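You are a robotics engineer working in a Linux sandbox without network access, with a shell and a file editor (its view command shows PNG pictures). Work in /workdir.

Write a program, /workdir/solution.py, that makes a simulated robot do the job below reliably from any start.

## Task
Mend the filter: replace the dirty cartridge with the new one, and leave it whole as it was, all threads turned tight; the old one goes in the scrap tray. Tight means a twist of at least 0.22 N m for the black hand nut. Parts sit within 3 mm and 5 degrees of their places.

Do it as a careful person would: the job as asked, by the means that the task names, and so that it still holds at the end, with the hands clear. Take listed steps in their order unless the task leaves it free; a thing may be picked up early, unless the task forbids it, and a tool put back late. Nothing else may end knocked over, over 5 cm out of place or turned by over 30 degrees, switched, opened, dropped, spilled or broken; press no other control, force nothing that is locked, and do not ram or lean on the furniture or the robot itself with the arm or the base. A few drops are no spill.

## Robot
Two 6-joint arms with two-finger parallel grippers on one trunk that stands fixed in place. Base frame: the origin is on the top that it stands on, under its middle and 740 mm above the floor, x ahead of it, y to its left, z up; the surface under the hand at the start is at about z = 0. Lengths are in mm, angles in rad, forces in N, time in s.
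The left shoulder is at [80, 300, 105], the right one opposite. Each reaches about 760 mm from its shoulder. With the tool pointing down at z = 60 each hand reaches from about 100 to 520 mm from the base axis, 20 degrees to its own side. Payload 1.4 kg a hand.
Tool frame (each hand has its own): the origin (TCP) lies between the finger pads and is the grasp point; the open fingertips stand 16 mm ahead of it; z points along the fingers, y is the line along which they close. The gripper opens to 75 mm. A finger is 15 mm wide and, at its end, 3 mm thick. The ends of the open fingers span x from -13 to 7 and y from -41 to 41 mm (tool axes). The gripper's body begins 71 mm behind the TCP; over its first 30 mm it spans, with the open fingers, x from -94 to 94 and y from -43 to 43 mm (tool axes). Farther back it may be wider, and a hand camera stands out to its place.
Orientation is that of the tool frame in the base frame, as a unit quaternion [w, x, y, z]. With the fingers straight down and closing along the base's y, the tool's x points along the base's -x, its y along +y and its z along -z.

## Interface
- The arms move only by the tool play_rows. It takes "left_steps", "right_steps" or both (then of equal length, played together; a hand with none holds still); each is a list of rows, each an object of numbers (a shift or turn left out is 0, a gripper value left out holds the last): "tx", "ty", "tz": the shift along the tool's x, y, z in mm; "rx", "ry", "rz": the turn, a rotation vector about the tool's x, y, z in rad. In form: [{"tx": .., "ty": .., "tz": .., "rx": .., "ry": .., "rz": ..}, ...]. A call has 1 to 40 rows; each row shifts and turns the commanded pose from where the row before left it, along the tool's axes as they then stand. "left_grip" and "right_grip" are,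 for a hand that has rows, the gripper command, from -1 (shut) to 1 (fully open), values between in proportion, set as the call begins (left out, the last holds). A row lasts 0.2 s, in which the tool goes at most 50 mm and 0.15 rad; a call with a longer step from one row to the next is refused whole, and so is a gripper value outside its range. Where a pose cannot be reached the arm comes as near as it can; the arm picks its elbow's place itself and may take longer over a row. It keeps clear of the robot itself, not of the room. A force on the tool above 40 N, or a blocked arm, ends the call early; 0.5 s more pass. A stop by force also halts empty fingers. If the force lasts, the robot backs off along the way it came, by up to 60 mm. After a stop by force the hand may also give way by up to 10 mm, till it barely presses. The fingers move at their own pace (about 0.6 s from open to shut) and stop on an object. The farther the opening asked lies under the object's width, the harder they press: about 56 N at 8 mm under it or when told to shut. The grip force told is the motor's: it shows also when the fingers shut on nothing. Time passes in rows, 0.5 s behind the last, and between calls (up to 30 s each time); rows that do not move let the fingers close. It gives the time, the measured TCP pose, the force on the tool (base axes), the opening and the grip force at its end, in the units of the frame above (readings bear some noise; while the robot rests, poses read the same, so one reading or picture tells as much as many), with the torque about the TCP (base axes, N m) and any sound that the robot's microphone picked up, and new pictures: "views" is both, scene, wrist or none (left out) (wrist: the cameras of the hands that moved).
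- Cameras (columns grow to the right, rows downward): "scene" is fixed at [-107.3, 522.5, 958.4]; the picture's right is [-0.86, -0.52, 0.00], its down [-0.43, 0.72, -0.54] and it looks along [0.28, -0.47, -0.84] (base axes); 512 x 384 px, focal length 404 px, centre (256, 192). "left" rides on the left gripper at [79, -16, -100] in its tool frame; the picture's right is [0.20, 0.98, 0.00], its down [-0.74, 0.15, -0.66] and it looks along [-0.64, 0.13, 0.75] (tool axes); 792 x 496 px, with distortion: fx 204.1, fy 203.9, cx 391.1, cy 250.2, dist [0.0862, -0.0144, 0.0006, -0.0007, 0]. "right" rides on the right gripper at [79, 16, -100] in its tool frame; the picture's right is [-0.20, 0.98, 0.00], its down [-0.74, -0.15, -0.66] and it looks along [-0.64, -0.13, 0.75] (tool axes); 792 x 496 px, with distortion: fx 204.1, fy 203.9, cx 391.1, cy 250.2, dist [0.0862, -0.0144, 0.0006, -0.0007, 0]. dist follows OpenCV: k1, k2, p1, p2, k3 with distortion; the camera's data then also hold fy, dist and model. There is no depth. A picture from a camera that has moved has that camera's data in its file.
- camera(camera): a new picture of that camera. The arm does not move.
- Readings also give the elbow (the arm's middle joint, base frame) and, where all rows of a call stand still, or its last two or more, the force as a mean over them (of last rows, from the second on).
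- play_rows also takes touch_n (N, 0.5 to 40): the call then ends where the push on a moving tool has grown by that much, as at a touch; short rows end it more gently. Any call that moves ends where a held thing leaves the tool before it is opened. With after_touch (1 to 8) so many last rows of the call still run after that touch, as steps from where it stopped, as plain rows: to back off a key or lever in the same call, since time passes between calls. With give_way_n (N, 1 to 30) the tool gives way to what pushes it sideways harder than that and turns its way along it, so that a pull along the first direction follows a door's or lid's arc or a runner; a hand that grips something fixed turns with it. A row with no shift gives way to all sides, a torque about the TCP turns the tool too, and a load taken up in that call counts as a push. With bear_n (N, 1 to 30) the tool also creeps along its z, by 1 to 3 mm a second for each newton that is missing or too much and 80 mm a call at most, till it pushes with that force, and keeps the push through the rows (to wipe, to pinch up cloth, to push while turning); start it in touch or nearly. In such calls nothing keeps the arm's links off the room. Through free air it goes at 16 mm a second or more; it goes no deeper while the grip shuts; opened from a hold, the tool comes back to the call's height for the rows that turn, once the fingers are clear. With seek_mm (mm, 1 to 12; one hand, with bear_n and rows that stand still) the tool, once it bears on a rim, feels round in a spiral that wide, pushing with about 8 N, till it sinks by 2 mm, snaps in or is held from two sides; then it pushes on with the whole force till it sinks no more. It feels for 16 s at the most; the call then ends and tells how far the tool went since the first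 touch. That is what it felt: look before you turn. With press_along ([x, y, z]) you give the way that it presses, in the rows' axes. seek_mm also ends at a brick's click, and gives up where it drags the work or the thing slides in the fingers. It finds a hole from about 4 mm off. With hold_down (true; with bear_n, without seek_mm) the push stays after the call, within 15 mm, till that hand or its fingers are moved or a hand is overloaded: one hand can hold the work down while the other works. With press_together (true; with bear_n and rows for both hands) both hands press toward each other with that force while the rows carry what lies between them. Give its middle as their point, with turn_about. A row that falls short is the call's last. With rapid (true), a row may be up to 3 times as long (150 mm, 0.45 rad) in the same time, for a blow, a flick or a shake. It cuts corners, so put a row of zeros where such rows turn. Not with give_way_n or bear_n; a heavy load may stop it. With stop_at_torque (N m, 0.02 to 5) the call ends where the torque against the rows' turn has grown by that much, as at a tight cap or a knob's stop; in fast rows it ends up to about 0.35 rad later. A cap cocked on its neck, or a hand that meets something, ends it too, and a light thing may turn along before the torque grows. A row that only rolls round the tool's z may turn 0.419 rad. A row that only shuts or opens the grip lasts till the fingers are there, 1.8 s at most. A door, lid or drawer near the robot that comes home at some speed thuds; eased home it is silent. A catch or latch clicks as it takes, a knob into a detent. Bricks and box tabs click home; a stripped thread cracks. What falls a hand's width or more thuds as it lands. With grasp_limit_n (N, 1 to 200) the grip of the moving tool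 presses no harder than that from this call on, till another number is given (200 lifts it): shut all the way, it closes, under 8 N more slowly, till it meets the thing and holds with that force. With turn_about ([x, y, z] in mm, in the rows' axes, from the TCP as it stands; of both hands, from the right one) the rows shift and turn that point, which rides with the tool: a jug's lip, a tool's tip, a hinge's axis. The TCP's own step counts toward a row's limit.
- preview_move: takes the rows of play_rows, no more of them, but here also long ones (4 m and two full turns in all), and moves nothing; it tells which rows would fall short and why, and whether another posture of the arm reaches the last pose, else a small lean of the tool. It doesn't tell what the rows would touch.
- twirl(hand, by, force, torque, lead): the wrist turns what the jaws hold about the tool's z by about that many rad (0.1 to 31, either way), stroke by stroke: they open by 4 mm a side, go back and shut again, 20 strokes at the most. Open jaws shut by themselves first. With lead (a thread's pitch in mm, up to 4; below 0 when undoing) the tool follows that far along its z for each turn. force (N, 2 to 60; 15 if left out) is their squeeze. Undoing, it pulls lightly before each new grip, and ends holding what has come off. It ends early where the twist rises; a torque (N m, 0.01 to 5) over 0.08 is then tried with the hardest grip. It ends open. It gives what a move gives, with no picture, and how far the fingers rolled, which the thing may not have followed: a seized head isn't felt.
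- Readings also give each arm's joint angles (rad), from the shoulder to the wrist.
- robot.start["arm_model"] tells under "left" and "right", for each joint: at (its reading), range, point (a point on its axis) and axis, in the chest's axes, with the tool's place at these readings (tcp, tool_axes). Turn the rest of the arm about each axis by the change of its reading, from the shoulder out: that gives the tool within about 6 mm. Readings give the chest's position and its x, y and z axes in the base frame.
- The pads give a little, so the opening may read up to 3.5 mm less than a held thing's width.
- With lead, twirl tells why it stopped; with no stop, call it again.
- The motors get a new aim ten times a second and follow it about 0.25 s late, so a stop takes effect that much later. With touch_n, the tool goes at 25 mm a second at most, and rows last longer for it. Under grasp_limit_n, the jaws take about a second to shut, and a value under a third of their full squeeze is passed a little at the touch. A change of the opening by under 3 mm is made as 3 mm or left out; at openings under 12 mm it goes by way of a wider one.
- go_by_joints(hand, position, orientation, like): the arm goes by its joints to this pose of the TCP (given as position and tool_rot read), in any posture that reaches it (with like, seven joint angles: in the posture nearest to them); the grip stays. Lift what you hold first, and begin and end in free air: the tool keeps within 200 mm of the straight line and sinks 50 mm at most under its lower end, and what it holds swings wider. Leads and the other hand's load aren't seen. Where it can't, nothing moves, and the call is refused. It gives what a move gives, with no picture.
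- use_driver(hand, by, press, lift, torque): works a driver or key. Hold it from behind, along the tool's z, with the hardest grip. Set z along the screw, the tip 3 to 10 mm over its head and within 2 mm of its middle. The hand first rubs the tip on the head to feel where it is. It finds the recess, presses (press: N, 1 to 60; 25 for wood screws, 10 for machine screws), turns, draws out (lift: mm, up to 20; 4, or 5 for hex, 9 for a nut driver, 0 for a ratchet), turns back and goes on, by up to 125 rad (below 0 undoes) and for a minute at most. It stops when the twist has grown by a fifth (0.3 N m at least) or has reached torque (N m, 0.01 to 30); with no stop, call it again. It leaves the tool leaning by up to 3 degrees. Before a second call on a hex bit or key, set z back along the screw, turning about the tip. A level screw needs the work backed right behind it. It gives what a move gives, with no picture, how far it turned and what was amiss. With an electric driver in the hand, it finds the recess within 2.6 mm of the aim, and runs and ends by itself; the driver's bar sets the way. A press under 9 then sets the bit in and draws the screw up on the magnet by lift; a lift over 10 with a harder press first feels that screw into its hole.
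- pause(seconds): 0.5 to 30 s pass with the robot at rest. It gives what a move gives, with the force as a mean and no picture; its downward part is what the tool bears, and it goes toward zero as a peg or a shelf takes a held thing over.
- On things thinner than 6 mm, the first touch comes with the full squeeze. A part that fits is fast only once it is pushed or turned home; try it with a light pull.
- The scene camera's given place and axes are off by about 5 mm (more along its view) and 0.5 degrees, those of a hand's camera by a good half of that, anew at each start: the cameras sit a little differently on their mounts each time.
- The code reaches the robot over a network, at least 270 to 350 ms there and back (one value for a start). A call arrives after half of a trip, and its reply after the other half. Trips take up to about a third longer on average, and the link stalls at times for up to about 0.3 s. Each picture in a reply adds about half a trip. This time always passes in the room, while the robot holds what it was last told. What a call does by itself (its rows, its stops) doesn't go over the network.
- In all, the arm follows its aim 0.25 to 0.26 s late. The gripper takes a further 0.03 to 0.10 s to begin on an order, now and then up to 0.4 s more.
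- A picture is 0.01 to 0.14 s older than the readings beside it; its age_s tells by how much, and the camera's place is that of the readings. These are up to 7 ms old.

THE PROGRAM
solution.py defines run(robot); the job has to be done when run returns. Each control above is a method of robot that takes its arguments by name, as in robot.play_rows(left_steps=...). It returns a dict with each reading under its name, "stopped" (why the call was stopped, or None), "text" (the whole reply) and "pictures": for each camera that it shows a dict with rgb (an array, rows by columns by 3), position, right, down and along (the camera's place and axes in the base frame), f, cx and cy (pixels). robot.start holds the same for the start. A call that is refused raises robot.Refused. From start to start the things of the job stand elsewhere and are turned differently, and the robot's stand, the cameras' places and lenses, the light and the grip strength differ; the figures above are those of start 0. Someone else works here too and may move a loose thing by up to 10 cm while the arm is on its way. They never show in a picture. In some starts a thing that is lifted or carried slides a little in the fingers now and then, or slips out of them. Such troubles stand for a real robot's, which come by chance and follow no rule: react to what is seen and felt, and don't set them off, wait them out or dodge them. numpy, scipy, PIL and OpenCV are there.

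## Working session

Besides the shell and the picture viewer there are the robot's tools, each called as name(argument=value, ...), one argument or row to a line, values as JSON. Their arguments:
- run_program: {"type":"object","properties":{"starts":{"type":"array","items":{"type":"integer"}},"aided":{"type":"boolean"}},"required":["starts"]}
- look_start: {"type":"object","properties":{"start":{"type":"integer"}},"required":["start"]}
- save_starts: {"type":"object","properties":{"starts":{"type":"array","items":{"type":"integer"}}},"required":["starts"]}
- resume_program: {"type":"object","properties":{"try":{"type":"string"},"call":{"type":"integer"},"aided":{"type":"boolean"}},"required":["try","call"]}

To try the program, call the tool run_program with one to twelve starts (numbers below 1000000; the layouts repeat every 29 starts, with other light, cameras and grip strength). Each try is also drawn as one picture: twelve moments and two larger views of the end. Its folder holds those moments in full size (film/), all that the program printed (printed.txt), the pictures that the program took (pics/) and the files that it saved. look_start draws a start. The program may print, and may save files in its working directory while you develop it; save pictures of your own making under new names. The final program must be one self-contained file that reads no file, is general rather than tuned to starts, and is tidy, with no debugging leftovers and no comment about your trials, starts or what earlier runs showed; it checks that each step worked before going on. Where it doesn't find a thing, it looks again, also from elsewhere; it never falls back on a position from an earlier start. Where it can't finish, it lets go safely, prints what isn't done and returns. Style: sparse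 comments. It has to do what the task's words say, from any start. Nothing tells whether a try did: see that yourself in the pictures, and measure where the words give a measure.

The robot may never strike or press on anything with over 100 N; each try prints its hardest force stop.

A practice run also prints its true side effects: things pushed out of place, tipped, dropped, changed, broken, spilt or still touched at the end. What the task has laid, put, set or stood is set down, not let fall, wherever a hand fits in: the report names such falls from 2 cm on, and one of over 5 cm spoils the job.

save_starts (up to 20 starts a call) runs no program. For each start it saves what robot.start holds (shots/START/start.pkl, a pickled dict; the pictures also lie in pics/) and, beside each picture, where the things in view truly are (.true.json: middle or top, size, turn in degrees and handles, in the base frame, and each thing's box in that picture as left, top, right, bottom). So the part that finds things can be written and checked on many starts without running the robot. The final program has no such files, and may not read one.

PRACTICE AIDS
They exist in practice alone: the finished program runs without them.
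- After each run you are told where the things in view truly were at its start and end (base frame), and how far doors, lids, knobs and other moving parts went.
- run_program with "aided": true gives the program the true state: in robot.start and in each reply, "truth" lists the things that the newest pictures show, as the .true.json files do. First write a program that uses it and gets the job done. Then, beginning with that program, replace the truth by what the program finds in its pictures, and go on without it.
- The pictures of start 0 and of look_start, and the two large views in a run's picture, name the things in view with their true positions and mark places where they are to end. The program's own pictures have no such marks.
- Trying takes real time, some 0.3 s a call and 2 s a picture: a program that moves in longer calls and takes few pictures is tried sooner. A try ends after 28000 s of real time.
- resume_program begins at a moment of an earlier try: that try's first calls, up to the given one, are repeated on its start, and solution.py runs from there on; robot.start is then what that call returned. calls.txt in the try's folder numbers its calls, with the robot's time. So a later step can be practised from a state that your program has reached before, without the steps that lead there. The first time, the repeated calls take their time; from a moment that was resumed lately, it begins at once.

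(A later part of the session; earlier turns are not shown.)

```bash
cd /workdir && sed -n 520,960p dev/sol.py
```

```text
            first, last = (arm.solve(pose)[0] + arm.errors[:6] for pose in (start, goal))
            for pose, t in zip(poses[:-1], shares):
                pose[:3, :3] = arm.forward(first + t * (last - first))[:3, :3]
        return poses

    def move(self, arm, *goals, pace=25, **options):
        poses = [pose for a, b in zip((arm.goal, *goals), goals) for pose in self.path(arm, a, b, pace)]
        if self.play(arm, poses, **options):
            raise Trouble(f"the {arm.side} arm met something")
        arm.anchor()

    def feel(self, arm, goal, force=7, pace=5):
        """Go toward goal till something is truly in the way. Returns how far short of goal that is."""
        short = np.inf
        for _ in range(5):
            if not self.play(arm, self.path(arm, arm.goal, goal, pace), touch_n=force):
                arm.anchor()
                return 0
            before, short = short, norm(step(arm.pose, goal)[:3])
            if short > before - 1.5:
                break
        return short

    def settle(self, arm, goal, within=1.0, lean=0.5, tries=3):
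        """Nudge the tool past its joints' friction and sag till it rests at goal or bears on something."""
        arm.anchor()
        if gap(arm.pose, goal) > 5:
            self.move(arm, goal, pace=8)
        for _ in range(tries):
            miss = step(arm.pose, goal)
            if norm(miss[:3]) < within and norm(miss[3:]) < rad(lean) or norm(arm.force) > 16:
                break
            self.order(arm, [arm.ordered @ frame(*np.split(np.clip(0.8 * miss, -5, 5), 2))] * 2)
            arm.anchor()

    def grip(self, arm, opening, **options):
        self.order(arm, [arm.ordered] * 2, opening, **options)

    def cruising(self, arm):
        """The tool's height at which it, and what it holds, passes over everything."""
        return CARRY + arm.pose[2, 3] - arm.held.place[2] if arm.held else 200

    def aloft(self, arm, pose):
        return arm.within_reach(raised(pose, max(0, self.cruising(arm) - pose[2, 3])), pose)

    def travel(self, arm, goal, **options):
        def plain(pose):
            if arm.held or is_plain(tilt_of(pose)):
                return pose
            return arm.post(np.clip(arm.distance(pose[:3, 3]), 200, 400), arm.bearing(pose[:3, 3]), 200, rad(30))

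        way = [self.aloft(arm, arm.goal), self.aloft(arm, goal)]
        if norm(step(*way)[:3]) > 110 or norm(step(*way)[3:]) > 2:
            ends = [plain(pose) for pose in way]
            way[1:1] = [ends[0], *(arm.midway(pose, self.cruising(arm)) for pose in ends), ends[1]]
        self.move(arm, *way, goal, pace=18 if arm.held else 28, **options)


# ---------------------------------------------------------------- sight

class Watcher(Mover):
    """Keeps track of the things; every look also refines how far the arm's readings are off."""

    def __init__(self, robot):
        super().__init__(robot)
        self.base = Thing("filter", 0, None, Solid([(62, 0), (64.8, 5), (64.8, 20.9), (61.2, 29.1)], "pale"),
                          Solid([(48, 29.1), (47.5, 38.5)]), Solid([(4, 38.5), (4, ROD_TOP)]))
        self.housing = Thing("housing", 30, Grip(119, 12, 40.6, 45, (30, 35, 40), (-45, 45, -35, 35, -25, -10)),
                             Solid([(41.5, 0), (41.5, 92.4)]), Solid([(42, 92.5), (42, 95.4), (38.2, 99.6)], "blue"),
                             Solid([(20.3, 99.6), (20.3, 114)], "blue"), hole(4.6, 114))
        self.nut = Thing("nut", 144, Grip(20, 12, 34.5, 30, (18, 22, 26), (-42, 48)), Solid([(10, 0), (10, 5.1)], "dark"),
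                         Solid([(17.75, 5.1), (17.75, 16.9)], "dark"), hole(3.9, 0), hole(3.9, 16.9), pitches=(0, 1, 2))
        self.new = cartridge("new cartridge", "pale", (-45, 45, -35, 35, -25), hole(13, 0), hole(13, 90))
        self.old = cartridge("dirty cartridge", "dark", (20, 30, 40))
        self.base.riders = [self.old, self.housing, self.nut]
        self.things = [self.base, self.housing, self.nut, self.new, self.old]
        # both arms' errors and the place of the filter, with their covariance
        self.state = np.zeros(32)
        self.doubt = block_diag(*(arm.doubt for arm in self.arms), np.eye(2))
        self.spout = np.zeros(360)
        self.bare = np.zeros(GRID.shape[:2], bool)
        self.tray = None

    def rod(self, level):
        return apply(self.base.pose, UP * level)

    def picture(self, arm):
        view = View(self.call(arm, [{}], views="wrist")["pictures"][arm.side])
        self.check_fingers(arm)
        view.hand = view.pose @ inv(arm.mount)
        lens = arm.lens_pose(arm.errors)
        for sign in (-1, 1):
            view.block(finger(np.r_[FINGER, FINGER_ROOT], sign, arm.opening), lens)
        view.blocked[332:, 197:588] = 1
        view.pose = arm.correct(view.hand) @ lens
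        return view

    def contours(self, view, thing, pose, spacing=3.0, camera=None):
        """(shade, points, outward, along) for each stretch of a thing's outline that should show."""
        camera = view.pose if camera is None else camera
        body, solids, found = thing.body, thing.solids, []
        pose = pose @ body
        eye = apply(inv(pose), camera[:3, 3])
        spacing *= max(0.5, norm(eye - UP * thing.height / 2) / view.focal[0])
        others = [(inv(other.pose @ other.body) @ pose, s, 1.5) for other in self.things
                  if other is not thing and other.pose is not None for s in other.solids]
        for solid in solids:
            if not solid.shade:
                continue
            points, outward, along = outline(solid.profile, eye, spacing)
            keep = view.shows(view.project(apply(pose, points), camera))
            for link, rival, margin in [(np.eye(4), s, 0) for s in solids if s is not solid] + others:
                if keep.any() and rival.shade != "hole":
                    there = apply(link, points[keep])
                    ways = apply(link, eye) - there
                    lost = crosses(there, ways, rival.profile, margin)
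                    if rival.shade == solid.shade:
                        lost |= crosses(there, -ways, rival.profile, margin)
                    keep[keep] = ~lost
            if keep.any():
                found.append((solid.shade, apply(body, points[keep]), *(d[keep] @ body[:3, :3].T for d in (outward, along))))
        return found

    def finger_contours(self, arm):
        along = np.diff(FINGER, axis=0)
        steps = [(j, t) for j, n in enumerate((14, 4, 2, 8, 10)) for t in (np.arange(n) + 0.5) / n]
        points = np.array([FINGER[j] + along[j] * t for j, t in steps])
        outward = np.array([((0, -1, 0), (0, -1, 1), (0, 0, 1), (0, 1, 0.2), (0, 1, 0.2))[j] for j, _ in steps])
        along = np.array([along[j] / norm(along[j]) for j, _ in steps])
        return [("finger", finger(points, s, arm.opening) - (0, arm.outward / 2, 0), outward * (1, s, 1), along * (1, s, 1))
                for s in (-1, 1)]

    def search(self, view, thing, poses, shifts, posts=np.zeros((0, 4))):
        """Which of the poses, moved by one of the shifts, fits the thing's outline to the picture best: (score, pose)."""
        blurred = {shade: cv2.GaussianBlur(image, (0, 0), 1.2) for shade, image in view.shades.items()}
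        best = (0.0, np.eye(4))
        for pose in poses:
            votes = []
            free = (norm((pose[:3, 3] + shifts)[:, None, :2] - posts[:, :2], axis=-1) > posts[:, 2] + thing.radius - 15).all(1)
            for shade, points, outward, along in self.contours(view, thing, pose, 5 if view.focal[0] < 300 else 2.5):
                normal = view.across(points, outward, along, inv(pose) @ view.pose)[1]
                pixels = view.project(apply(pose, points) + shifts[:, None])
                fall = view.sample(blurred[shade], pixels - 2 * normal) - view.sample(blurred[shade], pixels + 2 * normal)
                votes.append(np.tanh(fall / 0.2) * view.shows(pixels))
            if votes:
                scores = free * np.hstack(votes).sum(1) / (sum(v.shape[1] for v in votes) + 8)
                best = max(best, (scores.max(), frame(shifts[scores.argmax()]) @ pose), key=lambda b: b[0])
        return best

    def scan(self, view, thing, centre, radius):
        """Search within radius of centre for a thing at its present pitch: (score, pose)."""
        tiles = lattice(radius + 18, radius + 18, 0, 36)
        tiles = centre + tiles[norm(tiles, axis=1) <= radius + 18]
        yaws = nudges = [0]
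        if thing.pitch == 1:
            pixels = view.project(tiles[:, None] + lattice(24, 24, 0, 6) + UP * thing.radius)
            tiles = tiles[(view.shows(pixels) & ~view.sample(view.wood, pixels, 0)).sum(1) > 2]
            yaws, nudges = np.arange(0, thing.period, rad(15)), rad(np.arange(-12, 13, 2))
        posts = TRUNK if thing is self.base else self.posts([thing])
        poses = [frame(tile, UP * yaw) for tile in tiles for yaw in yaws]
        rough = self.search(view, thing, poses, lattice(18, 18, 0, 3), posts)[1]
        return self.search(view, thing, [rough @ frame(turn=UP * nudge) for nudge in nudges], lattice(8, 8, 0, 1), posts)

    def adjust(self, arm, view, thing, spread, reaches=(8, 5, 2.5), blob=None):
        """Fit a thing's outline (or the fingers') in a hand's picture. Returns whether it matched."""
        own = np.arange(15) + 15 * self.arms.index(arm)
        prior = np.r_[self.state, np.zeros(6)]
        weight = inv(block_diag(self.doubt, np.diag(np.square([*spread, 0.1 if thing and thing.pitch == 1 else 1e-3]))))

        def poses(x):
            hand, change = arm.correct(view.hand, x[own]), frame(x[32:35], x[35:])
            if thing is None:
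                pose = hand
            elif thing.arm:
                pivot = frame(apply(thing.body, UP * min(thing.grip.level - 8, thing.height - 5)))
                pose = hand @ thing.in_hand @ pivot @ change @ inv(pivot)
            else:
                place = x[30:32] if thing is self.base else thing.place[:2]
                pivot = frame(UP * thing.height * (thing is self.housing))
                pose = frame((*place, thing.floor), UP * heading_of(thing.pose)) @ pivot @ change @ inv(pivot)
            return hand @ arm.lens_pose(x[own]), pose, hand

        def misses(x):
            camera, pose, _ = poses(x)
            return ((view.project(points, inv(pose) @ camera) - targets) * normals).sum(1)

        x = prior.copy()
        for reach in reaches:
            camera, pose, _ = poses(x)
            parts = []
            for shade, *contour in self.contours(view, thing, pose, camera=camera) if thing else self.finger_contours(arm):
                pixels, normal = view.across(*contour, inv(pose) @ camera)
                if reach:
                    pixels, found = view.edges(shade, pixels, normal, reach)
                else:
                    pixels, found = blob[(normal @ blob.T).argmax(1)], np.full(len(pixels), shade == "blue")
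                parts.append((contour[0][found], pixels[found], normal[found], found))
            if sum(len(part[0]) for part in parts) < 15:
                self.debug(view, thing, np.zeros((1, 2)), np.zeros(1), 0, 0, pose)  # dbg
                return False
            points, targets, normals, found = (np.concatenate(column) for column in zip(*parts))
            noise = max(0.3, (reach or 8) / 8) * np.sqrt(max(1, len(points) / 20))
            for _ in range(4):
                miss, slope = misses(x), np.zeros((len(points), 38))
                for k in np.r_[own, 30:38]:
                    slope[:, k] = (misses(x + 1e-4 * np.eye(38)[k]) - miss) / 1e-4
                trust = 1 / (1 + (miss / max(0.5, (reach or 8) / 4, np.median(np.abs(miss)))) ** 2) / noise ** 2
                certainty = weight + slope.T @ (slope * trust[:, None])
                x = x - np.linalg.solve(certainty, weight @ (x - prior) + slope.T @ (trust * miss))
        self.debug(view, thing, targets, misses(x), (np.abs(misses(x)) < 0.9).sum() / len(found), (x - prior) @ weight @ (x - prior), poses(x)[1])  # dbg
        if (np.abs(misses(x)) < 0.9).sum() < 0.55 * len(found) or (x - prior) @ weight @ (x - prior) > 60:
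            return False
        view.pose, pose, hand = poses(x)
        self.state, self.doubt = x[:32], inv(certainty)[:32, :32]
        arm.errors = self.state[own]
        if thing:
            thing.pose = pose
            if thing.arm:
                thing.in_hand = inv(hand) @ pose
        return True

    def suppose(self, thing, pose):
        thing.stand(pose[:3, 3], heading_of(pose))
        if thing is self.base:
            self.state[30:] = pose[:2, 3]
            self.doubt = block_diag(self.doubt[:30, :30], 12 ** 2 * np.eye(2))
            self.spout *= 0.1

    def lock_on(self, arm, view):
        """First sight of the filter, when the arm may still be centimetres off: start from its blue cap."""
        count, labels, stats, middles = cv2.connectedComponentsWithStats((view.shades["blue"] > 0.22).astype(np.uint8))
        offs = norm(middles - view.project(self.rod(125)), axis=1)
        for k in sorted((k for k in range(1, count) if stats[k, 4] > 400 and offs[k] < 160), key=lambda k: offs[k]):
            blob = cv2.convexHull(np.argwhere(labels == k)[:, ::-1].astype(np.float32))[:, 0]
            if self.adjust(arm, view, self.base, FIXED, (0, 0, 0, 5, 14, 9, 5, 2.5, 2.5), blob):
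                return True
        return False

    def pick_out(self, arm, view, thing, centre, radius, least=FAIR):
        """Search a picture for a thing within radius of centre; one that has tumbled may lie in any way."""
        before = thing.pose, thing.floor, thing.pitch, self.state.copy(), self.doubt
        finds = []
        for thing.pitch in thing.pitches if thing.tumbled else [thing.pitch]:
            finds.append((*self.scan(view, thing, centre, radius), thing.pitch))
        print("search", thing.name, [(round(float(a), 2), p[:2, 3].round().tolist(), round(np.degrees(heading_of(p))), k) for a, p, k in finds])  # dbg
        score, pose, thing.pitch = max(finds, key=lambda find: find[0])
        if score > least:
            self.suppose(thing, pose)
            if self.adjust(arm, view, thing, FIXED if thing is self.base else LOOSE):
                return True
        thing.pose, thing.floor, thing.pitch, self.state, self.doubt = before
        return False

    def sight(self, arm, thing, view=None):
        """Look at a thing on the table, and follow it if it has been moved."""
        view = view or self.picture(arm)
        spread = FIXED if thing is self.base else LOOSE
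        seen = not thing.tumbled and any(self.adjust(arm, view, thing, spread, r) for r in ((8, 5, 2.5), (16, 10, 5, 2.5)))
        seen = seen or self.pick_out(arm, view, thing, thing.place * FLAT + UP * thing.floor, 130)
        if seen and thing is self.base:
            self.spout += view.spout_votes(thing.place)
        return seen

    def check_hold(self, arm, view=None):
        """See how the held thing now lies in the fingers. If it can't be made out, reckon with the worst."""
        view = view or self.picture(arm)
        thing, hand = arm.held, arm.correct(view.hand)
        poses = [hand @ frame(turn=(0, swing, 0)) @ thing.taken @ frame(-UP * drop)
                 for swing in rad(np.arange(-24, 25, 4)) for drop in range(0, thing.grip.slack, 8)]
        stays = self.search(view, thing, [hand @ thing.in_hand], lattice(1, 1, 1, 1))[0]
        score, pose = self.search(view, thing, poses, lattice(8, 0, 4, 2) @ hand[:3, :3].T)
        print("hold", round(stays, 2), round(score, 2), step(hand @ thing.in_hand, pose).round(2))  # dbg
        guesses = [thing.in_hand, inv(hand) @ pose]
        for thing.in_hand in guesses[::-1] if score > max(stays + 0.1, 0.6) else guesses:
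            if self.adjust(arm, view, thing, HELD, (6, 4, 2.5)):
                return True
        thing.in_hand = thing.taken @ frame(-UP * thing.grip.slack)
        thing.pose = hand @ thing.in_hand
        return False

    def level_on_rod(self, arm, thing, guess):
        """The height of the foot of a part on the filter's rod, or None if it isn't seen there."""
        riders, pose, view = self.base.riders, thing.pose, self.picture(arm)
        self.base.riders = [rider for rider in riders if rider is not thing]
        thing.stand(self.base.place * FLAT + UP * guess)
        self.sight(arm, self.base, view)
        thing.stand(self.base.place * FLAT + UP * guess)
        seen = self.adjust(arm, view, thing, ON_ROD) or self.adjust(arm, view, thing, ASKEW, (16, 10, 5, 2.5))
        level = thing.place[2] - self.base.place[2] if seen else None
        self.base.riders, thing.pose = riders, pose
        return level

    def see_tray(self, view):
        """Match the tray's shape to the red in a picture, which may show only a part of it."""
        if self.old.arm:
            rims = polar(self.old.radius, rad(np.arange(0, 360, 20))[:, None], (0, self.old.height))
            view.block(apply(self.old.pose @ self.old.body, rims.reshape(-1, 3)))
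        red = view.plan(view.red, 27).astype(np.float32)
        votes = 2 * red - view.plan(np.ones_like(view.red), 27)
        cells = np.stack(np.mgrid[-30:31, -30:31, :1], -1)[:, :, 0] * CELL
        best = (0, None)
        for yaw in rad(np.arange(0, 180, 6)):
            beyond = (np.abs(apply(frame(turn=-UP * yaw), cells))[..., :2] - TRAY).max(-1)
            inside, around = (beyond < 0).astype(np.float32), ((beyond > 15) & (beyond < 35)).astype(np.float32)
            scores = (cv2.filter2D(votes, -1, inside) - cv2.filter2D(red, -1, around)) / inside.sum()
            middle = GRID[np.unravel_index(scores.argmax(), scores.shape)]
            best = max(best, (scores.max(), frame(middle + UP * 4, UP * yaw)), key=lambda b: b[0])
        print("tray", round(float(best[0]), 2), best[1] is not None and (best[1][:2, 3].round(), round(np.degrees(heading_of(best[1])))))  # dbg
        if best[0] > 0.3:
            self.tray = best[1]
        return best[0] > 0.3

    def posts(self, apart=()):
        """What stands in a hand's way, as (x, y, radius, top)."""
        posts = [*TRUNK] + [(*arm.foot[:2], 45, 10) for arm in self.arms]
        for thing in self.things:
            if thing not in apart and thing.pose is not None and not thing.arm:
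                posts += [(*thing.place[:2], max(r for r, _ in s.profile), thing.floor + s.profile[-1][1]) for s in thing.solids]
        votes = gaussian_filter1d(self.spout, 2, mode="wrap")
        for angle in rad(np.flatnonzero(votes >= 0.75 * votes.max())):
            posts += [(*(self.base.place + polar(radius, angle))[:2], 14, 130) for radius in (112, 137, 160)]
        bare = cv2.morphologyEx(self.bare.astype(np.uint8), cv2.MORPH_OPEN, np.ones((7, 7)))
        if self.tray is not None:
            rim = [(*TRAY * way / np.abs(way).max(), 0) for way in polar(1, rad(np.arange(0, 360, 15)))[:, :2]]
            posts += [(x, y, 8, 30) for x, y, _ in apply(self.tray, rim)]
            bare |= (np.abs(apply(inv(self.tray), GRID)[..., :2]) < TRAY + 20).all(-1)
        # whatever covers much of the table farther off, such as the leaflet, is taken to rise steeply from its edge
        covered = (cv2.morphologyEx(bare, cv2.MORPH_CLOSE, np.ones((21, 21))) == 0) & (GRID[..., 0] > 330)
        cells = np.dstack([GRID[..., :2], np.full(bare.shape, 16), 30 + 2 * CELL * covered.cumsum(0)])
        return np.r_[posts, cells[::5, ::5][covered[::5, ::5]]]


# ---------------------------------------------------------------- the job

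class Job(Watcher):
    def __init__(self, robot):
        super().__init__(robot)
        self.busy = None
        self.steps = [(self.nut, self.put_aside, "take off the nut"),
                      (self.housing, self.put_aside, "take off the housing"),
                      (self.old, self.put_in_tray, "put the dirty cartridge in the tray"),
                      (self.new, self.put_on_base, "fit the new cartridge"),
                      (self.housing, self.put_on_base, "put the housing back"),
                      (self.nut, self.screw_on, "tighten the nut")]

    def mend(self):
        self.survey()
        while self.steps:
            self.mark()  # dbg
            self.transfer(*self.steps[0][:2])
            del self.steps[0]

    def transfer(self, thing, put):
        """Take a thing and put it. After a setback, or with a grip that doesn't suit, set it aside and begin anew."""
        for attempt in range(16):
            try:
                if not thing.arm:
                    self.take(thing, put)
                way = put if thing.well_held else self.put_aside
                way(thing.arm, thing)
                if way == put and not (thing.pitch and thing is not self.old):
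                    return
            except Trouble as trouble:
                print(f"Setback with the {thing.name}: {trouble}")
                self.recover(thing)
                if attempt > 1 and put == self.put_in_tray and self.in_tray(thing):
                    return
        raise Trouble(f"there were too many setbacks with the {thing.name}")

    def recover(self, thing):
        arm = self.busy
        thing.well_held = False
        if not arm.held:
            self.grip(arm, OPEN)
        self.move(arm, self.aloft(arm, arm.goal), pace=8)
        if thing.arm:
            return
        mounted = thing in self.base.riders
        if mounted or thing.pose is not None and self.near_rod(thing, thing.place):
            thing.pitch, guess = 0, thing.seat if mounted else ROD_TOP if thing is self.nut else thing.home + 4
            for turn in (0, 0.7, -0.7):
                self.travel(arm, self.viewpoint(arm, self.base.place, 10, 205, turn, 27))
                level = self.level_on_rod(arm, thing, guess)
                if level is not None:
                    return self.mount(thing, level)
        self.unmount(thing)
        thing.tumbled = True
        self.find(thing)

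    def in_tray(self, thing):
        return self.tray is not None and not thing.arm and (np.abs(apply(inv(self.tray), thing.place)[:2]) < TRAY - 20).all()

    def near_rod(self, thing, place):
        return norm((place - self.base.place)[:2]) < thing.radius + 20

    def mount(self, thing, level):
        if thing.arm:
            thing.arm.held = None
        thing.seat, thing.arm, thing.pose, thing.tumbled = level, None, None, False
        self.unmount(thing)
        self.base.riders.append(thing)

    def unmount(self, thing):
        self.base.riders = [rider for rider in self.base.riders if rider is not thing]

    def use(self, arm):
        if self.busy not in (None, arm):
            self.park(self.busy)
        self.busy = arm

    def park(self, arm):
        self.travel(arm, arm.post(220, 0.55 * arm.outward, 215, rad(25)))

    def withdraw(self):
        """Set down whatever is still held and take the hands clear."""
        for arm in self.arms:
            for ending in (self.put_aside, self.put_straight_down):
                try:
                    if arm.held:
                        ending(arm, arm.held)
                except Trouble as trouble:
                    print(f"Setback in letting go: {trouble}")
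        if self.busy:
            self.grip(self.busy, OPEN)
            self.park(self.busy)

    # ------------------------------------------------------------ finding things

    def survey(self):
        for arm in self.arms:
            self.move(arm, frame((-40, 0, 30)) @ arm.goal, arm.post(190, 0, 230, rad(25)), grip=OPEN)
        scene = View(self.robot.start["pictures"]["scene"])
        self.suppose(self.base, self.scan(scene, self.base, np.array([230.0, 0, 0]), 220)[1])
        for arm in sorted(self.arms, key=lambda arm: -arm.distance(self.base.place)):
            self.use(arm)
            self.calibrate(arm)
            for bearing in (0, 0.9 * arm.outward):
                self.travel(arm, arm.post(175, bearing, 200, rad(17)))
                view = self.picture(arm)
                self.bare |= view.plan(view.wood)
                self.see_tray(view)
```

```bash
cd /workdir && sed -n 960,1400p dev/sol.py
```

```text
                self.see_tray(view)
                if self.new.pose is None:
                    self.pick_out(arm, view, self.new, arm.foot + polar(200, bearing), 210, GOOD)
        if self.new.pose is None:
            self.find(self.new)
        if self.tray is None:
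            self.find_tray()

    def viewpoint(self, arm, place, back, height, turn, tilt):
        heading = arm.bearing(place) + turn
        pose = aim(place * FLAT + polar(-back, heading, height), heading, rad(tilt))
        return arm.within_reach(pose, arm.post(270, arm.bearing(place), height, rad(30)))

    def calibrate(self, arm):
        """Learn the arm's errors from its fingers and from the filter, seen from several sides."""
        for back, turn in ((70, 0), (120, 0), (90, 0.4), (90, -0.4)):
            self.move(arm, self.viewpoint(arm, self.base.place, back, 250, turn, 27))
            view = self.picture(arm)
            self.adjust(arm, view, None, FIXED, (10, 5, 2.5))
            if self.lock_on(arm, view) or self.pick_out(arm, view, self.base, self.base.place * FLAT, 220):
                break
        else:
            raise Trouble("the filter was not found")
        for viewpoint in ((20, 210, 0.9, 25), (20, 210, -0.9, 25), (40, 200, 0, 40), (10, 200, 0, 20)):
            self.move(arm, self.viewpoint(arm, self.base.place, *viewpoint))
            view = self.picture(arm)
            self.adjust(arm, view, None, FIXED, (5, 2.5))
            if self.sight(arm, self.base, view):
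                self.bare |= view.plan(view.wood)

    def lookouts(self, near):
        """Pictures of the table from many sides, the likeliest first: (arm, view, middle of what it shows)."""
        posts = [(arm, arm.post(radius, bearing, 200, rad(20)), arm.foot + polar(ahead, bearing)) for arm in self.arms
                 for radius, ahead in ((175, 195), (270, 290), (270, 480)) for bearing in (-1.1, -0.4, 0.4, 1.1)]
        for arm, post, middle in sorted(posts, key=lambda p: norm(p[2] - near * FLAT) + p[0].distance(p[2])):
            self.use(arm)
            self.travel(arm, post)
            view = self.picture(arm)
            self.bare |= view.plan(view.wood)
            yield arm, view, middle

    def find(self, thing):
        near, thing.pose = self.base.place if thing.pose is None else thing.place, None
        for least in (GOOD, FAIR):
            if any(self.pick_out(arm, view, thing, middle, 210, least) for arm, view, middle in self.lookouts(near)):
                return
        raise Trouble(f"the {thing.name} was not found")

    def find_tray(self):
        if not any(self.see_tray(view) for _, view, _ in self.lookouts(self.busy.pose[:3, 3])):
            raise Trouble("the tray was not found")

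    # ------------------------------------------------------------ choosing how to stand

    def stance(self, arm, thing, place, tilt):
        """The best heading for holding a thing at place, by room in the joints and round the hand: (merit, heading)."""
        on_rod = norm((place - self.base.place)[:2]) < 20
        posts = self.posts([thing, self.base] if on_rod else [thing])
        holds = [(turn, tilt) for turn in ((-1, 0, 1) if on_rod and thing is self.nut else (0,))]
        if thing is self.nut and thing.arm and thing.pitch:
            # once set on its rim, it has to be taken again for the second quarter turn
            holds.append((np.pi * (tilt < 0), rad(thing.grip.fallen[0])))
        lift = CARRY - place[2] + max(0, thing.grip.slack - 15) if on_rod else 60
        options = []
        for heading in {round(thing.facing(arm.bearing(place) + turn, tilt), 4) for turn in 0.25 * np.arange(-8, 9)}:
            poses = [thing.grasp(place, heading + turn, lean) for turn, lean in holds]
            higher = [raised(pose, lift) for pose in poses]
            if is_plain(tilt):
                higher.append(arm.midway(poses[0], CARRY + thing.grip.level))
            room, clear = arm.room(*poses, *higher), min(clearance(pose, posts) for pose in poses)
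            merit = min(clear, 30) + 5 * min(clear - 10, 0) + 100 * min(room, 0.15) + 3000 * min(room - 0.03, 0)
            options.append((merit - 6 * abs(heading - arm.bearing(place)), heading))
        return max(options)

    def choose(self, thing, places):
        """The arm and the lean that suit holding a thing at all the places: (merit, arm, lean)."""
        options = []
        for arm in sorted(self.arms, key=lambda arm: max(map(arm.distance, places))):
            options += [(min(self.stance(arm, thing, place, tilt)[0] for place in places) - 2 - rank, arm, tilt)
                        for rank, tilt in enumerate(rad(thing.grip.fallen if thing.pitch else thing.grip.standing))]
            best = max(options, key=lambda option: option[0])
            if best[0] > 10:
                break
        return best

    def vacant_spot(self, arm, thing, low):
        """Bare table in the arm's easy reach, well in from the edge and away from all else; for a low way there, close by."""
        bare = cv2.morphologyEx(self.bare.astype(np.uint8), cv2.MORPH_CLOSE, np.ones((3, 3)))
        space = cv2.distanceTransform(bare, cv2.DIST_L2, 5) * CELL
        posts = self.posts([thing])
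        spots = []
        for ring, ray in np.ndindex(8 if low else 5, 31):
            spot = arm.foot + polar(210 + 25 * ring, 0.1 * ray - 1.5)
            way = np.linspace(spot, thing.place, 8)[:7 if low else 1, None, :2]
            gaps = norm(posts[:, :2] - way, axis=-1) - posts[:, 2] + 40 * (posts[:, 3] < 40)
            free = space[tuple(((spot - GRID[0, 0])[:2] / CELL).astype(int))]
            detour = norm((spot - thing.place)[:2]) / 2 if low else norm(spot - self.base.place) / 25 + 2 * abs(ring - 2)
            apart = 2 * min(free, 90) + min(gaps.min() - thing.radius, 105) + 4 * min(gaps.min() - 60, 0)
            spots.append((apart + min(spot[0], 220) / 4 - detour, spot))
        for _, spot in sorted(spots, key=lambda s: -s[0])[:60]:
            merit, heading = self.stance(arm, thing, spot, thing.lean)
            if merit > 15:
                print("spot", spot.round(), round(_), round(merit), "lean", round(np.degrees(thing.lean)), "turn", round(heading - arm.bearing(spot), 2))  # dbg
                return spot, heading
        raise Trouble("there is no free spot on the table")

    # ------------------------------------------------------------ taking

    def place_of(self, thing):
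        return self.rod(thing.seat) if thing in self.base.riders else thing.place

    def take(self, thing, put):
        """Pick a thing up with a grip that suits the way it is to be put, or else for handing it on."""
        if put == self.put_in_tray and self.tray is None:
            self.find_tray()
        mounted = thing in self.base.riders
        self.doubt[30:, 30:] += np.eye(2)
        for _ in range(5):
            place, thing.well_held = self.place_of(thing), put == self.put_aside
            if put != self.put_aside and (thing is self.old or not thing.pitch):
                end = self.tray[:3, 3] if thing is self.old else self.rod(thing.home)
                merit, arm, tilt = self.choose(thing, [place, end])
                thing.well_held = mounted or merit > -20
            if put == self.put_aside or not thing.well_held:
                merit, arm, tilt = self.choose(thing, [place])
            if merit < -200 and not mounted:
                raise Trouble("no hand can get at it")
            self.use(arm)
            heading = self.stance(arm, thing, place, tilt)[1]
            print("take", thing.name, "pitch", thing.pitch, thing.well_held, arm.side, place.round(), "tilt", np.degrees(tilt).round(), "turn", round(heading - arm.bearing(place), 2), "merit", round(merit), "spout", gaussian_filter1d(self.spout, 2, mode="wrap").argmax())  # dbg
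            if self.approach(arm, thing, heading, tilt):
                break
        else:
            raise Trouble("it does not stay in one place")
        if mounted and thing is self.nut:
            self.unscrew(arm, heading, tilt)
        else:
            self.squeeze(arm, thing)
            self.hold(arm, thing, self.place_of(thing))
        self.move(arm, raised(arm.goal, 20), pace=5)
        self.check_hold(arm)
        if mounted:
            self.settle(arm, thing.carried(self.rod(thing.place[2]), heading_of(arm.pose)), tries=1)
            self.move(arm, thing.carried(self.rod(CARRY), heading_of(arm.pose)), pace=9)

    def approach(self, arm, thing, heading, tilt):
        """Bring the open fingers round a thing, looking on the way. False if it turns out to stand elsewhere."""
        def target():
            return raised(thing.grasp(self.place_of(thing), heading, tilt), stand_off)

        stand_off = 0
        top, pitch = self.aloft(arm, target())[2, 3] - target()[2, 3], thing.pitch
        for lift in (top, 40, 0) if top > 70 else (top, 0):
            goal = raised(target(), lift)
            if lift == top:
                self.travel(arm, goal, grip=OPEN)
            elif lift:
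                self.move(arm, goal, pace=18)
            else:
                short = self.feel(arm, raised(goal, 3), 10)
                if short > 6:
                    raise Trouble("the fingers met something on the way down")
                stand_off = short + 3 if short else 0
                goal, thing.tumbled = target(), False
                self.settle(arm, goal, tries=1)
            if lift == top and not is_plain(tilt):
                continue
            if thing in self.base.riders:
                seen = self.sight(arm, self.base) or self.level_on_rod(arm, thing, thing.seat) is not None
            else:
                seen = self.sight(arm, thing)
            if lift and not seen:
                raise Trouble("it is not seen where it stood")
            if thing.pitch != pitch or gap(raised(target(), lift), goal) > (30 if lift else 12):
                return False
        self.settle(arm, target())
        return True

    def squeeze(self, arm, thing, force=None):
        self.grip(arm, 0, grasp_limit_n=force or thing.grip.force)
        if abs(arm.opening - thing.grip.width) > 3:
            self.grip(arm, 0)
        if abs(arm.opening - thing.grip.width) > 4:
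            raise Trouble(f"the fingers closed to {arm.opening:.0f} mm")

    def hold(self, arm, thing, place):
        """Note how a thing lies in the shut fingers. A fallen one that has to stand is counted a quarter turn further up."""
        pose = frame(place, UP * (heading_of(arm.pose) - np.pi * (tilt_of(arm.pose) > 0)))
        if thing.pitch and thing is not self.old:
            pose = pose @ thing.body
            thing.pitch, thing.tumbled = thing.pitch - 1, True
            pose = pose @ inv(thing.body)
        thing.in_hand = inv(arm.pose) @ pose
        thing.in_hand[1, 3] -= apply(thing.in_hand @ thing.body, UP * thing.grip.level)[1]
        thing.arm, arm.held, thing.pose, thing.taken = arm, thing, pose, thing.in_hand
        self.unmount(thing)

    # ------------------------------------------------------------ setting down

    def beside_rod(self, arm, thing, toward, heading):
        swing = np.copysign(thing.radius + 30, arm.bearing(toward) - arm.bearing(self.base.place))
        return spin(arm.foot, swing / arm.distance(self.base.place)) @ thing.carried(self.rod(CARRY), heading)

    def top_up(self, arm, thing):
        """Look at the hold and make up for any slide, so that the thing passes over the rod. Returns the last view."""
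        for _ in range(3):
            view = self.picture(arm)
            self.check_hold(arm, view)
            if thing.place[2] > CARRY - 6:
                break
            self.move(arm, self.aloft(arm, arm.goal), pace=9)
        return view

    def pass_rod(self, arm, goal):
        if self.feel(arm, arm.within_reach(goal, raised(goal, -30)), 8) > 3:
            raise Trouble("it met the rod")

    def carry(self, arm, thing, place, heading):
        if self.near_rod(thing, thing.place):
            self.top_up(arm, thing)
            self.pass_rod(arm, self.beside_rod(arm, thing, place, heading_of(arm.pose)))
        self.travel(arm, thing.carried(place, heading))

    def carry_to_rod(self, arm, thing, heading):
        if not self.near_rod(thing, thing.place):
            beside = self.beside_rod(arm, thing, thing.place, heading)
            self.travel(arm, arm.within_reach(frame(polar(-60, arm.bearing(beside[:3, 3]))) @ beside, beside))
        self.sight(arm, self.base, self.top_up(arm, thing))
        self.pass_rod(arm, thing.carried(self.rod(CARRY), heading))

    def release(self, arm, thing, place):
        arm.held = None
        thing.stand(place, heading_of(thing.pose))
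        self.grip(arm, OPEN)
        self.move(arm, arm.within_reach(raised(arm.goal, 45), arm.goal), pace=10)

    def set_down(self, arm, thing, spot, heading):
        for height in (30, 20):
            if self.feel(arm, thing.carried(spot + UP * height, heading), 10) > 8:
                raise Trouble("something is in its way")
            if height == 30:
                self.check_hold(arm)
        self.feel(arm, thing.carried(spot - UP * (7 + thing.slide), heading), 5, 3)
        if thing.place[2] > spot[2] + 6:
            raise Trouble("something is under it")
        self.release(arm, thing, thing.place * FLAT + UP * spot[2])
        if not self.sight(arm, thing):
            raise Trouble("it does not stand where it was put")

    def put_aside(self, arm, thing):
        low = thing.pose[2, 2] < 0.85 or not is_plain(thing.lean)
        spot, heading = self.vacant_spot(arm, thing, low)
        if low:
            self.move(arm, arm.within_reach(raised(arm.goal, 40), arm.goal), pace=9)
            if self.feel(arm, thing.carried(spot + UP * 45, heading), 12, 10) > 8:
                raise Trouble("something is in its way")
        else:
            self.carry(arm, thing, spot + UP * 60, heading)
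        self.set_down(arm, thing, spot, heading)

    def put_straight_down(self, arm, thing):
        self.feel(arm, raised(arm.goal, -thing.place[2] - 7 - thing.slide), 5)
        self.release(arm, thing, thing.place * FLAT)

    def put_in_tray(self, arm, thing):
        for _ in range(3):
            planned = self.tray[:3, 3]
            heading = self.stance(arm, thing, planned, thing.lean)[1]
            self.carry(arm, thing, planned + UP * 100, heading)
            view = self.picture(arm)
            self.check_hold(arm, view)
            if not self.see_tray(view):
                break
            if norm(self.tray[:3, 3] - planned) < 30:
                self.move(arm, thing.carried(self.tray[:3, 3] + UP * 50, heading), pace=12)
                return self.set_down(arm, thing, self.tray[:3, 3], heading)
        self.tray = None
        raise Trouble("the tray is not where it was")

    def line_up(self, arm, thing, heading, levels, aside=0):
        """Lower a held part over the rod by stages, looking and correcting at each."""
        def over(level):
            return thing.carried(self.rod(level) + aside, heading)

        self.doubt[30:, 30:] += np.eye(2)
        for level in levels:
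            if level == CARRY:
                self.carry_to_rod(arm, thing, heading)
            elif self.feel(arm, over(level), 8) > 4 and thing.place[2] > self.base.place[2] + level + 3:
                raise Trouble("it caught on the way down")
            for _ in range(3):
                view = self.picture(arm)
                if not (self.check_hold(arm, view) and (self.sight(arm, self.base, view) or level == CARRY)):
                    raise Trouble("it is not seen over the filter")
                off = gap(arm.pose, over(level))
                self.settle(arm, over(level), 1.0, 0.4)
                if off < 8:
                    break
        return over

    def put_on_base(self, arm, thing):
        heading = self.stance(arm, thing, self.rod(thing.home), thing.lean)[1]
        levels = (CARRY, 68, 43) if thing is self.housing else (CARRY, 55)
        for _ in range(4):
            over = self.line_up(arm, thing, heading, levels)
            self.feel(arm, over(thing.home - 5), 6, 2)
            if thing.place[2] < self.base.place[2] + thing.home + 4:
                break
            levels = levels[-1:]
        else:
            raise Trouble("it does not go home")
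        self.release(arm, thing, thing.place)
        self.mount(thing, thing.home)
        level = self.level_on_rod(arm, thing, thing.home + 1)
        if level is None or level > thing.home + 3.5:
            thing.seat = level or thing.home
            raise Trouble("it does not sit on its seat")

    # ------------------------------------------------------------ the nut

    def on_thread(self, heading, tilt):
        return self.nut.grasp(self.rod(self.nut.seat), heading, tilt)

    def stroke(self, arm, tilt, end, rate, lead=PITCH, sink=1.2, **options):
        """Turn the hand about the rod to the heading end, bearing lightly on the thread. Returns whether it was stopped."""
        start = end + wrap(heading_of(arm.goal) - end)
        angles = np.linspace(start, end, int(abs(end - start) / rate) + 2)[1:]
        poses = [raised(self.on_thread(a, tilt), (a - start) * lead / (2 * np.pi) - sink) for a in angles]
        stopped = self.play(arm, poses, **options)
        self.nut.seat += wrap(heading_of(arm.pose) - start) * lead / (2 * np.pi)
        return stopped

    def regrip(self, arm, tilt, heading, look, force=None):
        """Let go of the nut, swing back and take it again."""
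        self.grip(arm, 47)
        self.stroke(arm, tilt, heading, 0.13, lead=0, sink=0)
        if look:
            level = self.level_on_rod(arm, self.nut, self.nut.seat)
            print("nut level", self.nut.seat, level)  # dbg
            if level is not None:
                self.nut.seat += np.clip(level - self.nut.seat, -1.5, 1.5) / 2
        self.settle(arm, self.on_thread(heading, tilt), 1.5, 1, 1)
        self.squeeze(arm, self.nut, force)

    def comes_away(self, arm):
        """Pull on the nut by small steps, so as not to tip the filter, till it rises or plainly holds."""
        start, limit = arm.reading, 7 + 5 * max(0, self.nut.seat - ROD_TOP)
        for pull in range(1, 10):
            self.order(arm, [raised(start, pull)] * 2)
            rise = arm.reading[2, 3] - start[2, 3]
            if rise > 3.5 or -arm.force[2] > limit:
                break
        return rise > 3.5

    def unscrew(self, arm, heading, tilt):
        for count in range(45):
            self.regrip(arm, tilt, heading - 1, look=count % 5 == 4, force=None if count else 45)
            if self.stroke(arm, tilt, heading + 1, 0.12):
                raise Trouble("it does not turn")
            if self.nut.seat > ROD_TOP - 1.5 and self.comes_away(arm):
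                self.hold(arm, self.nut, self.rod(arm.pose[2, 3] - self.base.place[2] - self.nut.grip.level))
                return
        raise Trouble("it does not come off")

    def start_thread(self, arm, heading):
        """Set the held nut on the rod's end and turn it till the thread holds it."""
        nut, levels = self.nut, (CARRY, ROD_TOP + 5)
        for ahead, left in ((-1.2, 0), (-3.7, 0), (1.3, 0), (-1.2, 2.5), (-1.2, -2.5), (3.8, 0), (-6, 0)):
            aside = apply(frame(turn=UP * (heading + 1)), (ahead, left, 0))
            over = self.line_up(arm, nut, heading + 1, levels, aside)
            self.feel(arm, over(ROD_TOP - 3), 4, 1)
            level = ROD_TOP - 2
            turns = [spin(self.rod(level) + aside, -a) @ over(level - a * PITCH / (2 * np.pi)) for a in np.linspace(0, 2, 21)]
            self.play(arm, turns)
            low = nut.place[2]
            self.play(arm, [raised(turns[-1], low - self.base.place[2] - level + 5)] * 3)
            print("thread", ahead, left, low, nut.place[2] - low)  # dbg
            if nut.place[2] < low + 2.6:
                self.play(arm, [raised(turns[-1], 1.5)] * 2)
                return self.mount(nut, ROD_TOP - 0.5)
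            self.move(arm, raised(arm.goal, 3), over(ROD_TOP + 7), pace=15)
            levels = levels[-1:]
        raise Trouble("its thread does not catch")

    def screw_on(self, arm, nut):
        tilt = np.clip(nut.lean, *rad([15, 28]))
        heading = self.stance(arm, nut, self.rod(ROD_TOP), tilt)[1]
        self.start_thread(arm, heading)
        for count in range(45):
            self.regrip(arm, tilt, heading + 1, look=count % 5 == 0)
            stopped = self.stroke(arm, tilt, heading - 1, 0.1, stop_at_torque=0.15)
            if (stopped or nut.seat < nut.home - 0.5) and self.tighten(arm, tilt, heading):
                break
        else:
            raise Trouble("it does not get tight")
        self.grip(arm, OPEN)
        self.move(arm, raised(arm.goal, 25), pace=10)
        level = self.level_on_rod(arm, nut, nut.home)
        print("final level", level)  # dbg
        if level is None or level > nut.home + 3.5:
            raise Trouble("it is not down on the housing")

    def tighten(self, arm, tilt, heading):
        """Turn on by small steps till the twist is there, bearing down so that the filter stays put. False if the nut runs."""
        self.grip(arm, 47)
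        self.stroke(arm, tilt, heading + 0.8, 0.13, lead=0, sink=0)
        self.stroke(arm, tilt, heading + 0.5, 0.1, lead=0, sink=0)
        friction = np.clip(arm.moment[2], 0.02, 0.15)
        self.squeeze(arm, self.nut, 45)
        twists, sink = np.zeros(1), 0
        for angle in heading + np.arange(0.45, -0.8, -0.05):
            sink = np.clip(sink + (12 - arm.force[2]) / 8, 0, 5)
            self.play(arm, [raised(self.on_thread(angle, tilt), -sink)] * 3)
            twists = np.r_[twists, arm.moment[2] - friction]
            tight = min(twists[-2:]) > TWIST or sum(twists > TWIST - 0.08) > 6
            if tight or len(twists) > 8 and max(twists[-3:]) < 0.12:
                break
        self.order(arm, [arm.reading] * 2)
        if tight:
            print(f"The nut is tight at about {twists[-2:].mean():.2f} N m")
        return tight


def run(robot):
    job = Job(robot)
    try:
        job.mend()
    except Trouble as trouble:
        print(f"Gave up, as {trouble}. Not done: {', '.join(name for *_, name in job.steps)}.")
    else:
        print("The filter is mended.")
    try:
        job.withdraw()
    except Trouble as trouble:
        print(f"The hands may not be clear, as {trouble}.")
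```

```bash
cd /workdir && ls runs/031_start416 | head; cat runs/031_start416/printed.txt | tail -20; tail -40 runs/031_start416/calls.txt | cut -c1-220; cat dev/wrap.py | head -80; cat dev/build.py
```

```text
calls.txt
film
film.png
pics
printed.txt
solution.py
Setback with the housing: the housing left the fingers
Setback with the housing: it is not seen where it stood
Setback with the housing: it is not seen where it stood
Gave up, as the right arm met something. Not done: take off the housing, put the dirty cartridge in the tray, fit the new cartridge, put the housing back, tighten the nut.
The hands may not be clear, as the right arm met something.
156 400.2 s play_rows
157 401.5 s play_rows
158 403.0 s play_rows
159 404.9 s play_rows
160 405.9 s play_rows
161 412.8 s play_rows
162 413.8 s play_rows
163 417.3 s play_rows
164 418.6 s play_rows
165 419.7 s play_rows
166 422.1 s play_rows
167 423.8 s play_rows
168 424.9 s play_rows
169 426.6 s play_rows
170 430.3 s play_rows
171 431.4 s play_rows
172 436.3 s play_rows
173 445.3 s play_rows
174 446.6 s play_rows
175 448.3 s play_rows
176 449.4 s play_rows
177 451.9 s play_rows
178 452.9 s play_rows
179 463.1 s play_rows
180 465.0 s play_rows
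181 466.1 s play_rows
182 470.9 s play_rows
183 473.4 s play_rows
184 476.4 s play_rows
185 477.6 s play_rows
186 489.6 s play_rows
187 491.5 s play_rows
188 492.6 s play_rows
189 498.0 s play_rows
190 500.9 s play_rows
191 502.0 s play_rows
192 503.2 s play_rows
193 504.5 s play_rows
194 505.6 s play_rows
195 506.9 s play_rows
import numpy as np, cv2, os, pickle, glob, time, traceback, sys
import sol
from sol import *
from harness import Rec,getlog,End,unpack
TN={'filter':'clear filter housing','housing':'clear filter housing','nut':'black hand nut','new cartridge':'cartridge','dirty cartridge':'dirty cartridge'}
Base=sol.Job
class Job(Base):
    out='dbg'
    def call(s,arm,rows,**a):
        r=super().call(arm,rows,**a)
        if 'views' not in a:
            P=arm.pose; o={k.replace(arm.side+'_',''):round(v,2) for k,v in a.items()}
            print(s.robot.n,'t%.0f'%r['time'],arm.side[0],len(rows),o or '','p',P[:3,3].round(1),'h%.2f'%wrap(heading_of(P)-arm.bearing(P[:3,3])),'F',arm.force,'M',arm.moment,'w',arm.opening,r[arm.side+'_grip_force'],(r['stopped'] or '')[:110],*[l for l in r['text'].split('\n') if not l.startswith(('left','right','time','chest','stopped in'))])
        return r
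    def debug(s,view,thing,targets,miss,match,surprise,pose):
        name=thing.name if thing else 'fingers'
        t=s.robot.truths.get(TN.get(name))
        print(s.robot.n,'  see',name,'n',len(miss),'match %.2f med %.2f surprise %.0f'%(match,np.median(abs(miss)),surprise),'at',pose[:3,3].round(1),'tilt',np.degrees(pose[:2,2]).round(1),*(['truth',t['centre'],t['foot_top_z'][0],t['tilt']] if t and thing else []),'FAIL' if match<.55 or surprise>60 else '')
        os.makedirs(s.out,exist_ok=True)
        c=np.clip((targets.min(0)+targets.max(0))/2,(130,130),(662,366)).astype(int)-130
        im=view.picture['rgb'][c[1]:c[1]+260,c[0]:c[0]+260]
        im=cv2.resize((255*(im/255.)**.7).astype(np.uint8),None,fx=2,fy=2,interpolation=cv2.INTER_CUBIC)
        for u,m in zip(targets,miss): cv2.circle(im,tuple(((u-c+.5)*2).astype(int).tolist()),1,(0,255,0) if abs(m)<.9 else (255,0,0),-1)
        im=np.ascontiguousarray(im[::-1,::-1]); cv2.putText(im,'%d %s %.2f'%(s.robot.n,name,match),(5,20),0,.7,(255,0,255),2)
        cv2.imwrite('%s/%03d_%s.jpg'%(s.out,s.robot.n,name.replace(' ','_')),im[...,::-1])
    def mark(s):
        print('==== STEP',s.steps[0][2],'call',s.robot.n)
        if s.robot.robot is None: return
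        r=s.robot; s.robot=None
        pickle.dump((s,r.n,r.truths),open(f'ck_{6-len(s.steps)}.pkl','wb')); s.robot=r
sol.Job=Job
def run(robot):
    import contextlib
    try:
        with open('log.txt','w',buffering=1) as f, contextlib.redirect_stdout(f): sol.run(Rec(robot))
    finally: print(''.join(l for l in open('log.txt') if l.startswith(('Setback','The ','Gave')))[-900:])
def resume(robot,run,k):
    s,n,t=pickle.load(open(glob.glob(f'/workdir/runs/{run}*/ck_{k}.pkl')[0],'rb'))
    s.robot=Rec(robot); s.robot.n=n; s.robot.truths=t; s.survey=lambda:None
    del s.survey; Job.survey=lambda s:None
    sol.Job=lambda r:s
    sol.run(robot)
if __name__=='__main__':
    Job.out='/tmp/dbg'
    try: sol.run(Rec(None,getlog(sys.argv[1])))
    except End: print('END OF LOG')
"""writes ../solution.py from sol.py without the dbg lines, and lists unused names"""
import ast,re,collections
src=''.join(l for l in open('/workdir/dev/sol.py') if not l.rstrip().endswith('# dbg'))
open('/workdir/solution.py','w').write(src)
tree=ast.parse(src)
words=collections.Counter(re.findall(r'[A-Za-z_]\w*',src))
for n in ast.walk(tree):
    if isinstance(n,(ast.FunctionDef,ast.ClassDef)) and words[n.name]<2: print('unused def',n.name)
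    if isinstance(n,ast.FunctionDef):
        st={x.id for x in ast.walk(n) if isinstance(x,ast.Name) and isinstance(x.ctx,ast.Store)}|{a.arg for a in n.args.args}
        ld={x.id for x in ast.walk(n) if isinstance(x,ast.Name) and isinstance(x.ctx,ast.Load)}
        u=st-ld-{'_','self'}
        if u: print('unused in',n.name,u)
for n in tree.body:
    if isinstance(n,ast.Assign) and isinstance(n.targets[0],ast.Name) and words[n.targets[0].id]<2: print('unused',n.targets[0].id)
st={x.attr for x in ast.walk(tree) if isinstance(x,ast.Attribute) and isinstance(x.ctx,ast.Store)}
ld={x.attr for x in ast.walk(tree) if isinstance(x,ast.Attribute) and isinstance(x.ctx,ast.Load)}
print('unused attrs',st-ld, 'lines',src.count('\n'),'longest',max(map(len,src.split('\n'))))
```

```bash
cd /workdir/dev && time python t416.py; ls /workdir/runs | tail -30; ls /workdir/dev
```

```text
[ 0.23  0.64  1.12  8.69 -3.02 -2.01]
217 [ 221.7  -369.07  200.66] 20.240073585113144
search housing [(0.39, [228.0, -246.0], 0, 0), (0.67, [238.0, -236.0], 0, 1)]
217   see housing n 37 match 0.84 med 0.37 surprise 9 at [ 235.  -235.5    4. ] tilt [ 0. -0.] 
True
176 0.0 [0. 0.] -0.0
-4 0.18517822 [ 219. -221.] -16.0
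225 [ 213.72 -234.4   208.04] 17.6979527189591
search housing [(0.33, [222.0, -238.0], 0, 0), (0.7, [231.0, -239.0], -2, 1)]
225   see housing n 35 match 1.00 med 0.17 surprise 0 at [ 230.4 -237.9    0.8] tilt [ 0. -0.] 
True
176 0.5671596 [ 215. -237.] 176.0
-4 0.43697834 [ 225. -243.] 5.0
026_start320
026_start321
026_start322
026_start323
026_start324
026_start325
026_start326
026_start327
027_start316
027_start320
027_start322
028_start316
028_start322
028_start323
029_start323
030_start316
031_start415
031_start416
031_start417
031_start418
031_start419
031_start420
031_start421
031_start422
031_start423
031_start424
031_start425
031_start426
032_start416
tmp
__pycache__
bias.py
build.py
core.py
dbg.py
dump.py
errm.py
errm2.py
errm3.py
errm4.py
errm5.py
ex1.py
ex2.py
ex3.py
ex4.py
ex5.py
ex6.py
ex7.py
ex8.py
exp.py
exp2.py
exp2.txt
exp3.py
exp3.txt
exp4.py
exp5.py
exp6.py
final_021.py
final_026.py
final_031.py
fing.py
fing2.py
geo.py
harness.py
kin.py
lag.py
lib.py
mock.py
mockf.py
mont.py
nutfit.py
off.py
pics.py
pv.py
rel.py
rel2.py
res.py
res.txt
sol.py
sol_015.py
sol_016.py
sol_018.py
sol_019.py
sol_020.py
sol_021.py
sol_024.py
sol_026.py
sol_027.py
sol_028.py
sol_030.py
sol_031.py
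stub.sh
t1.py
t2.py
t3.py
t4.py
t416.py
t5.py
t6.py
t6b.py
t7.py
t8.py
th.py
trk.py
tv.py
viz.py
wrap.py
real	0m16.791s
user	0m16.895s
sys	0m0.076s
```

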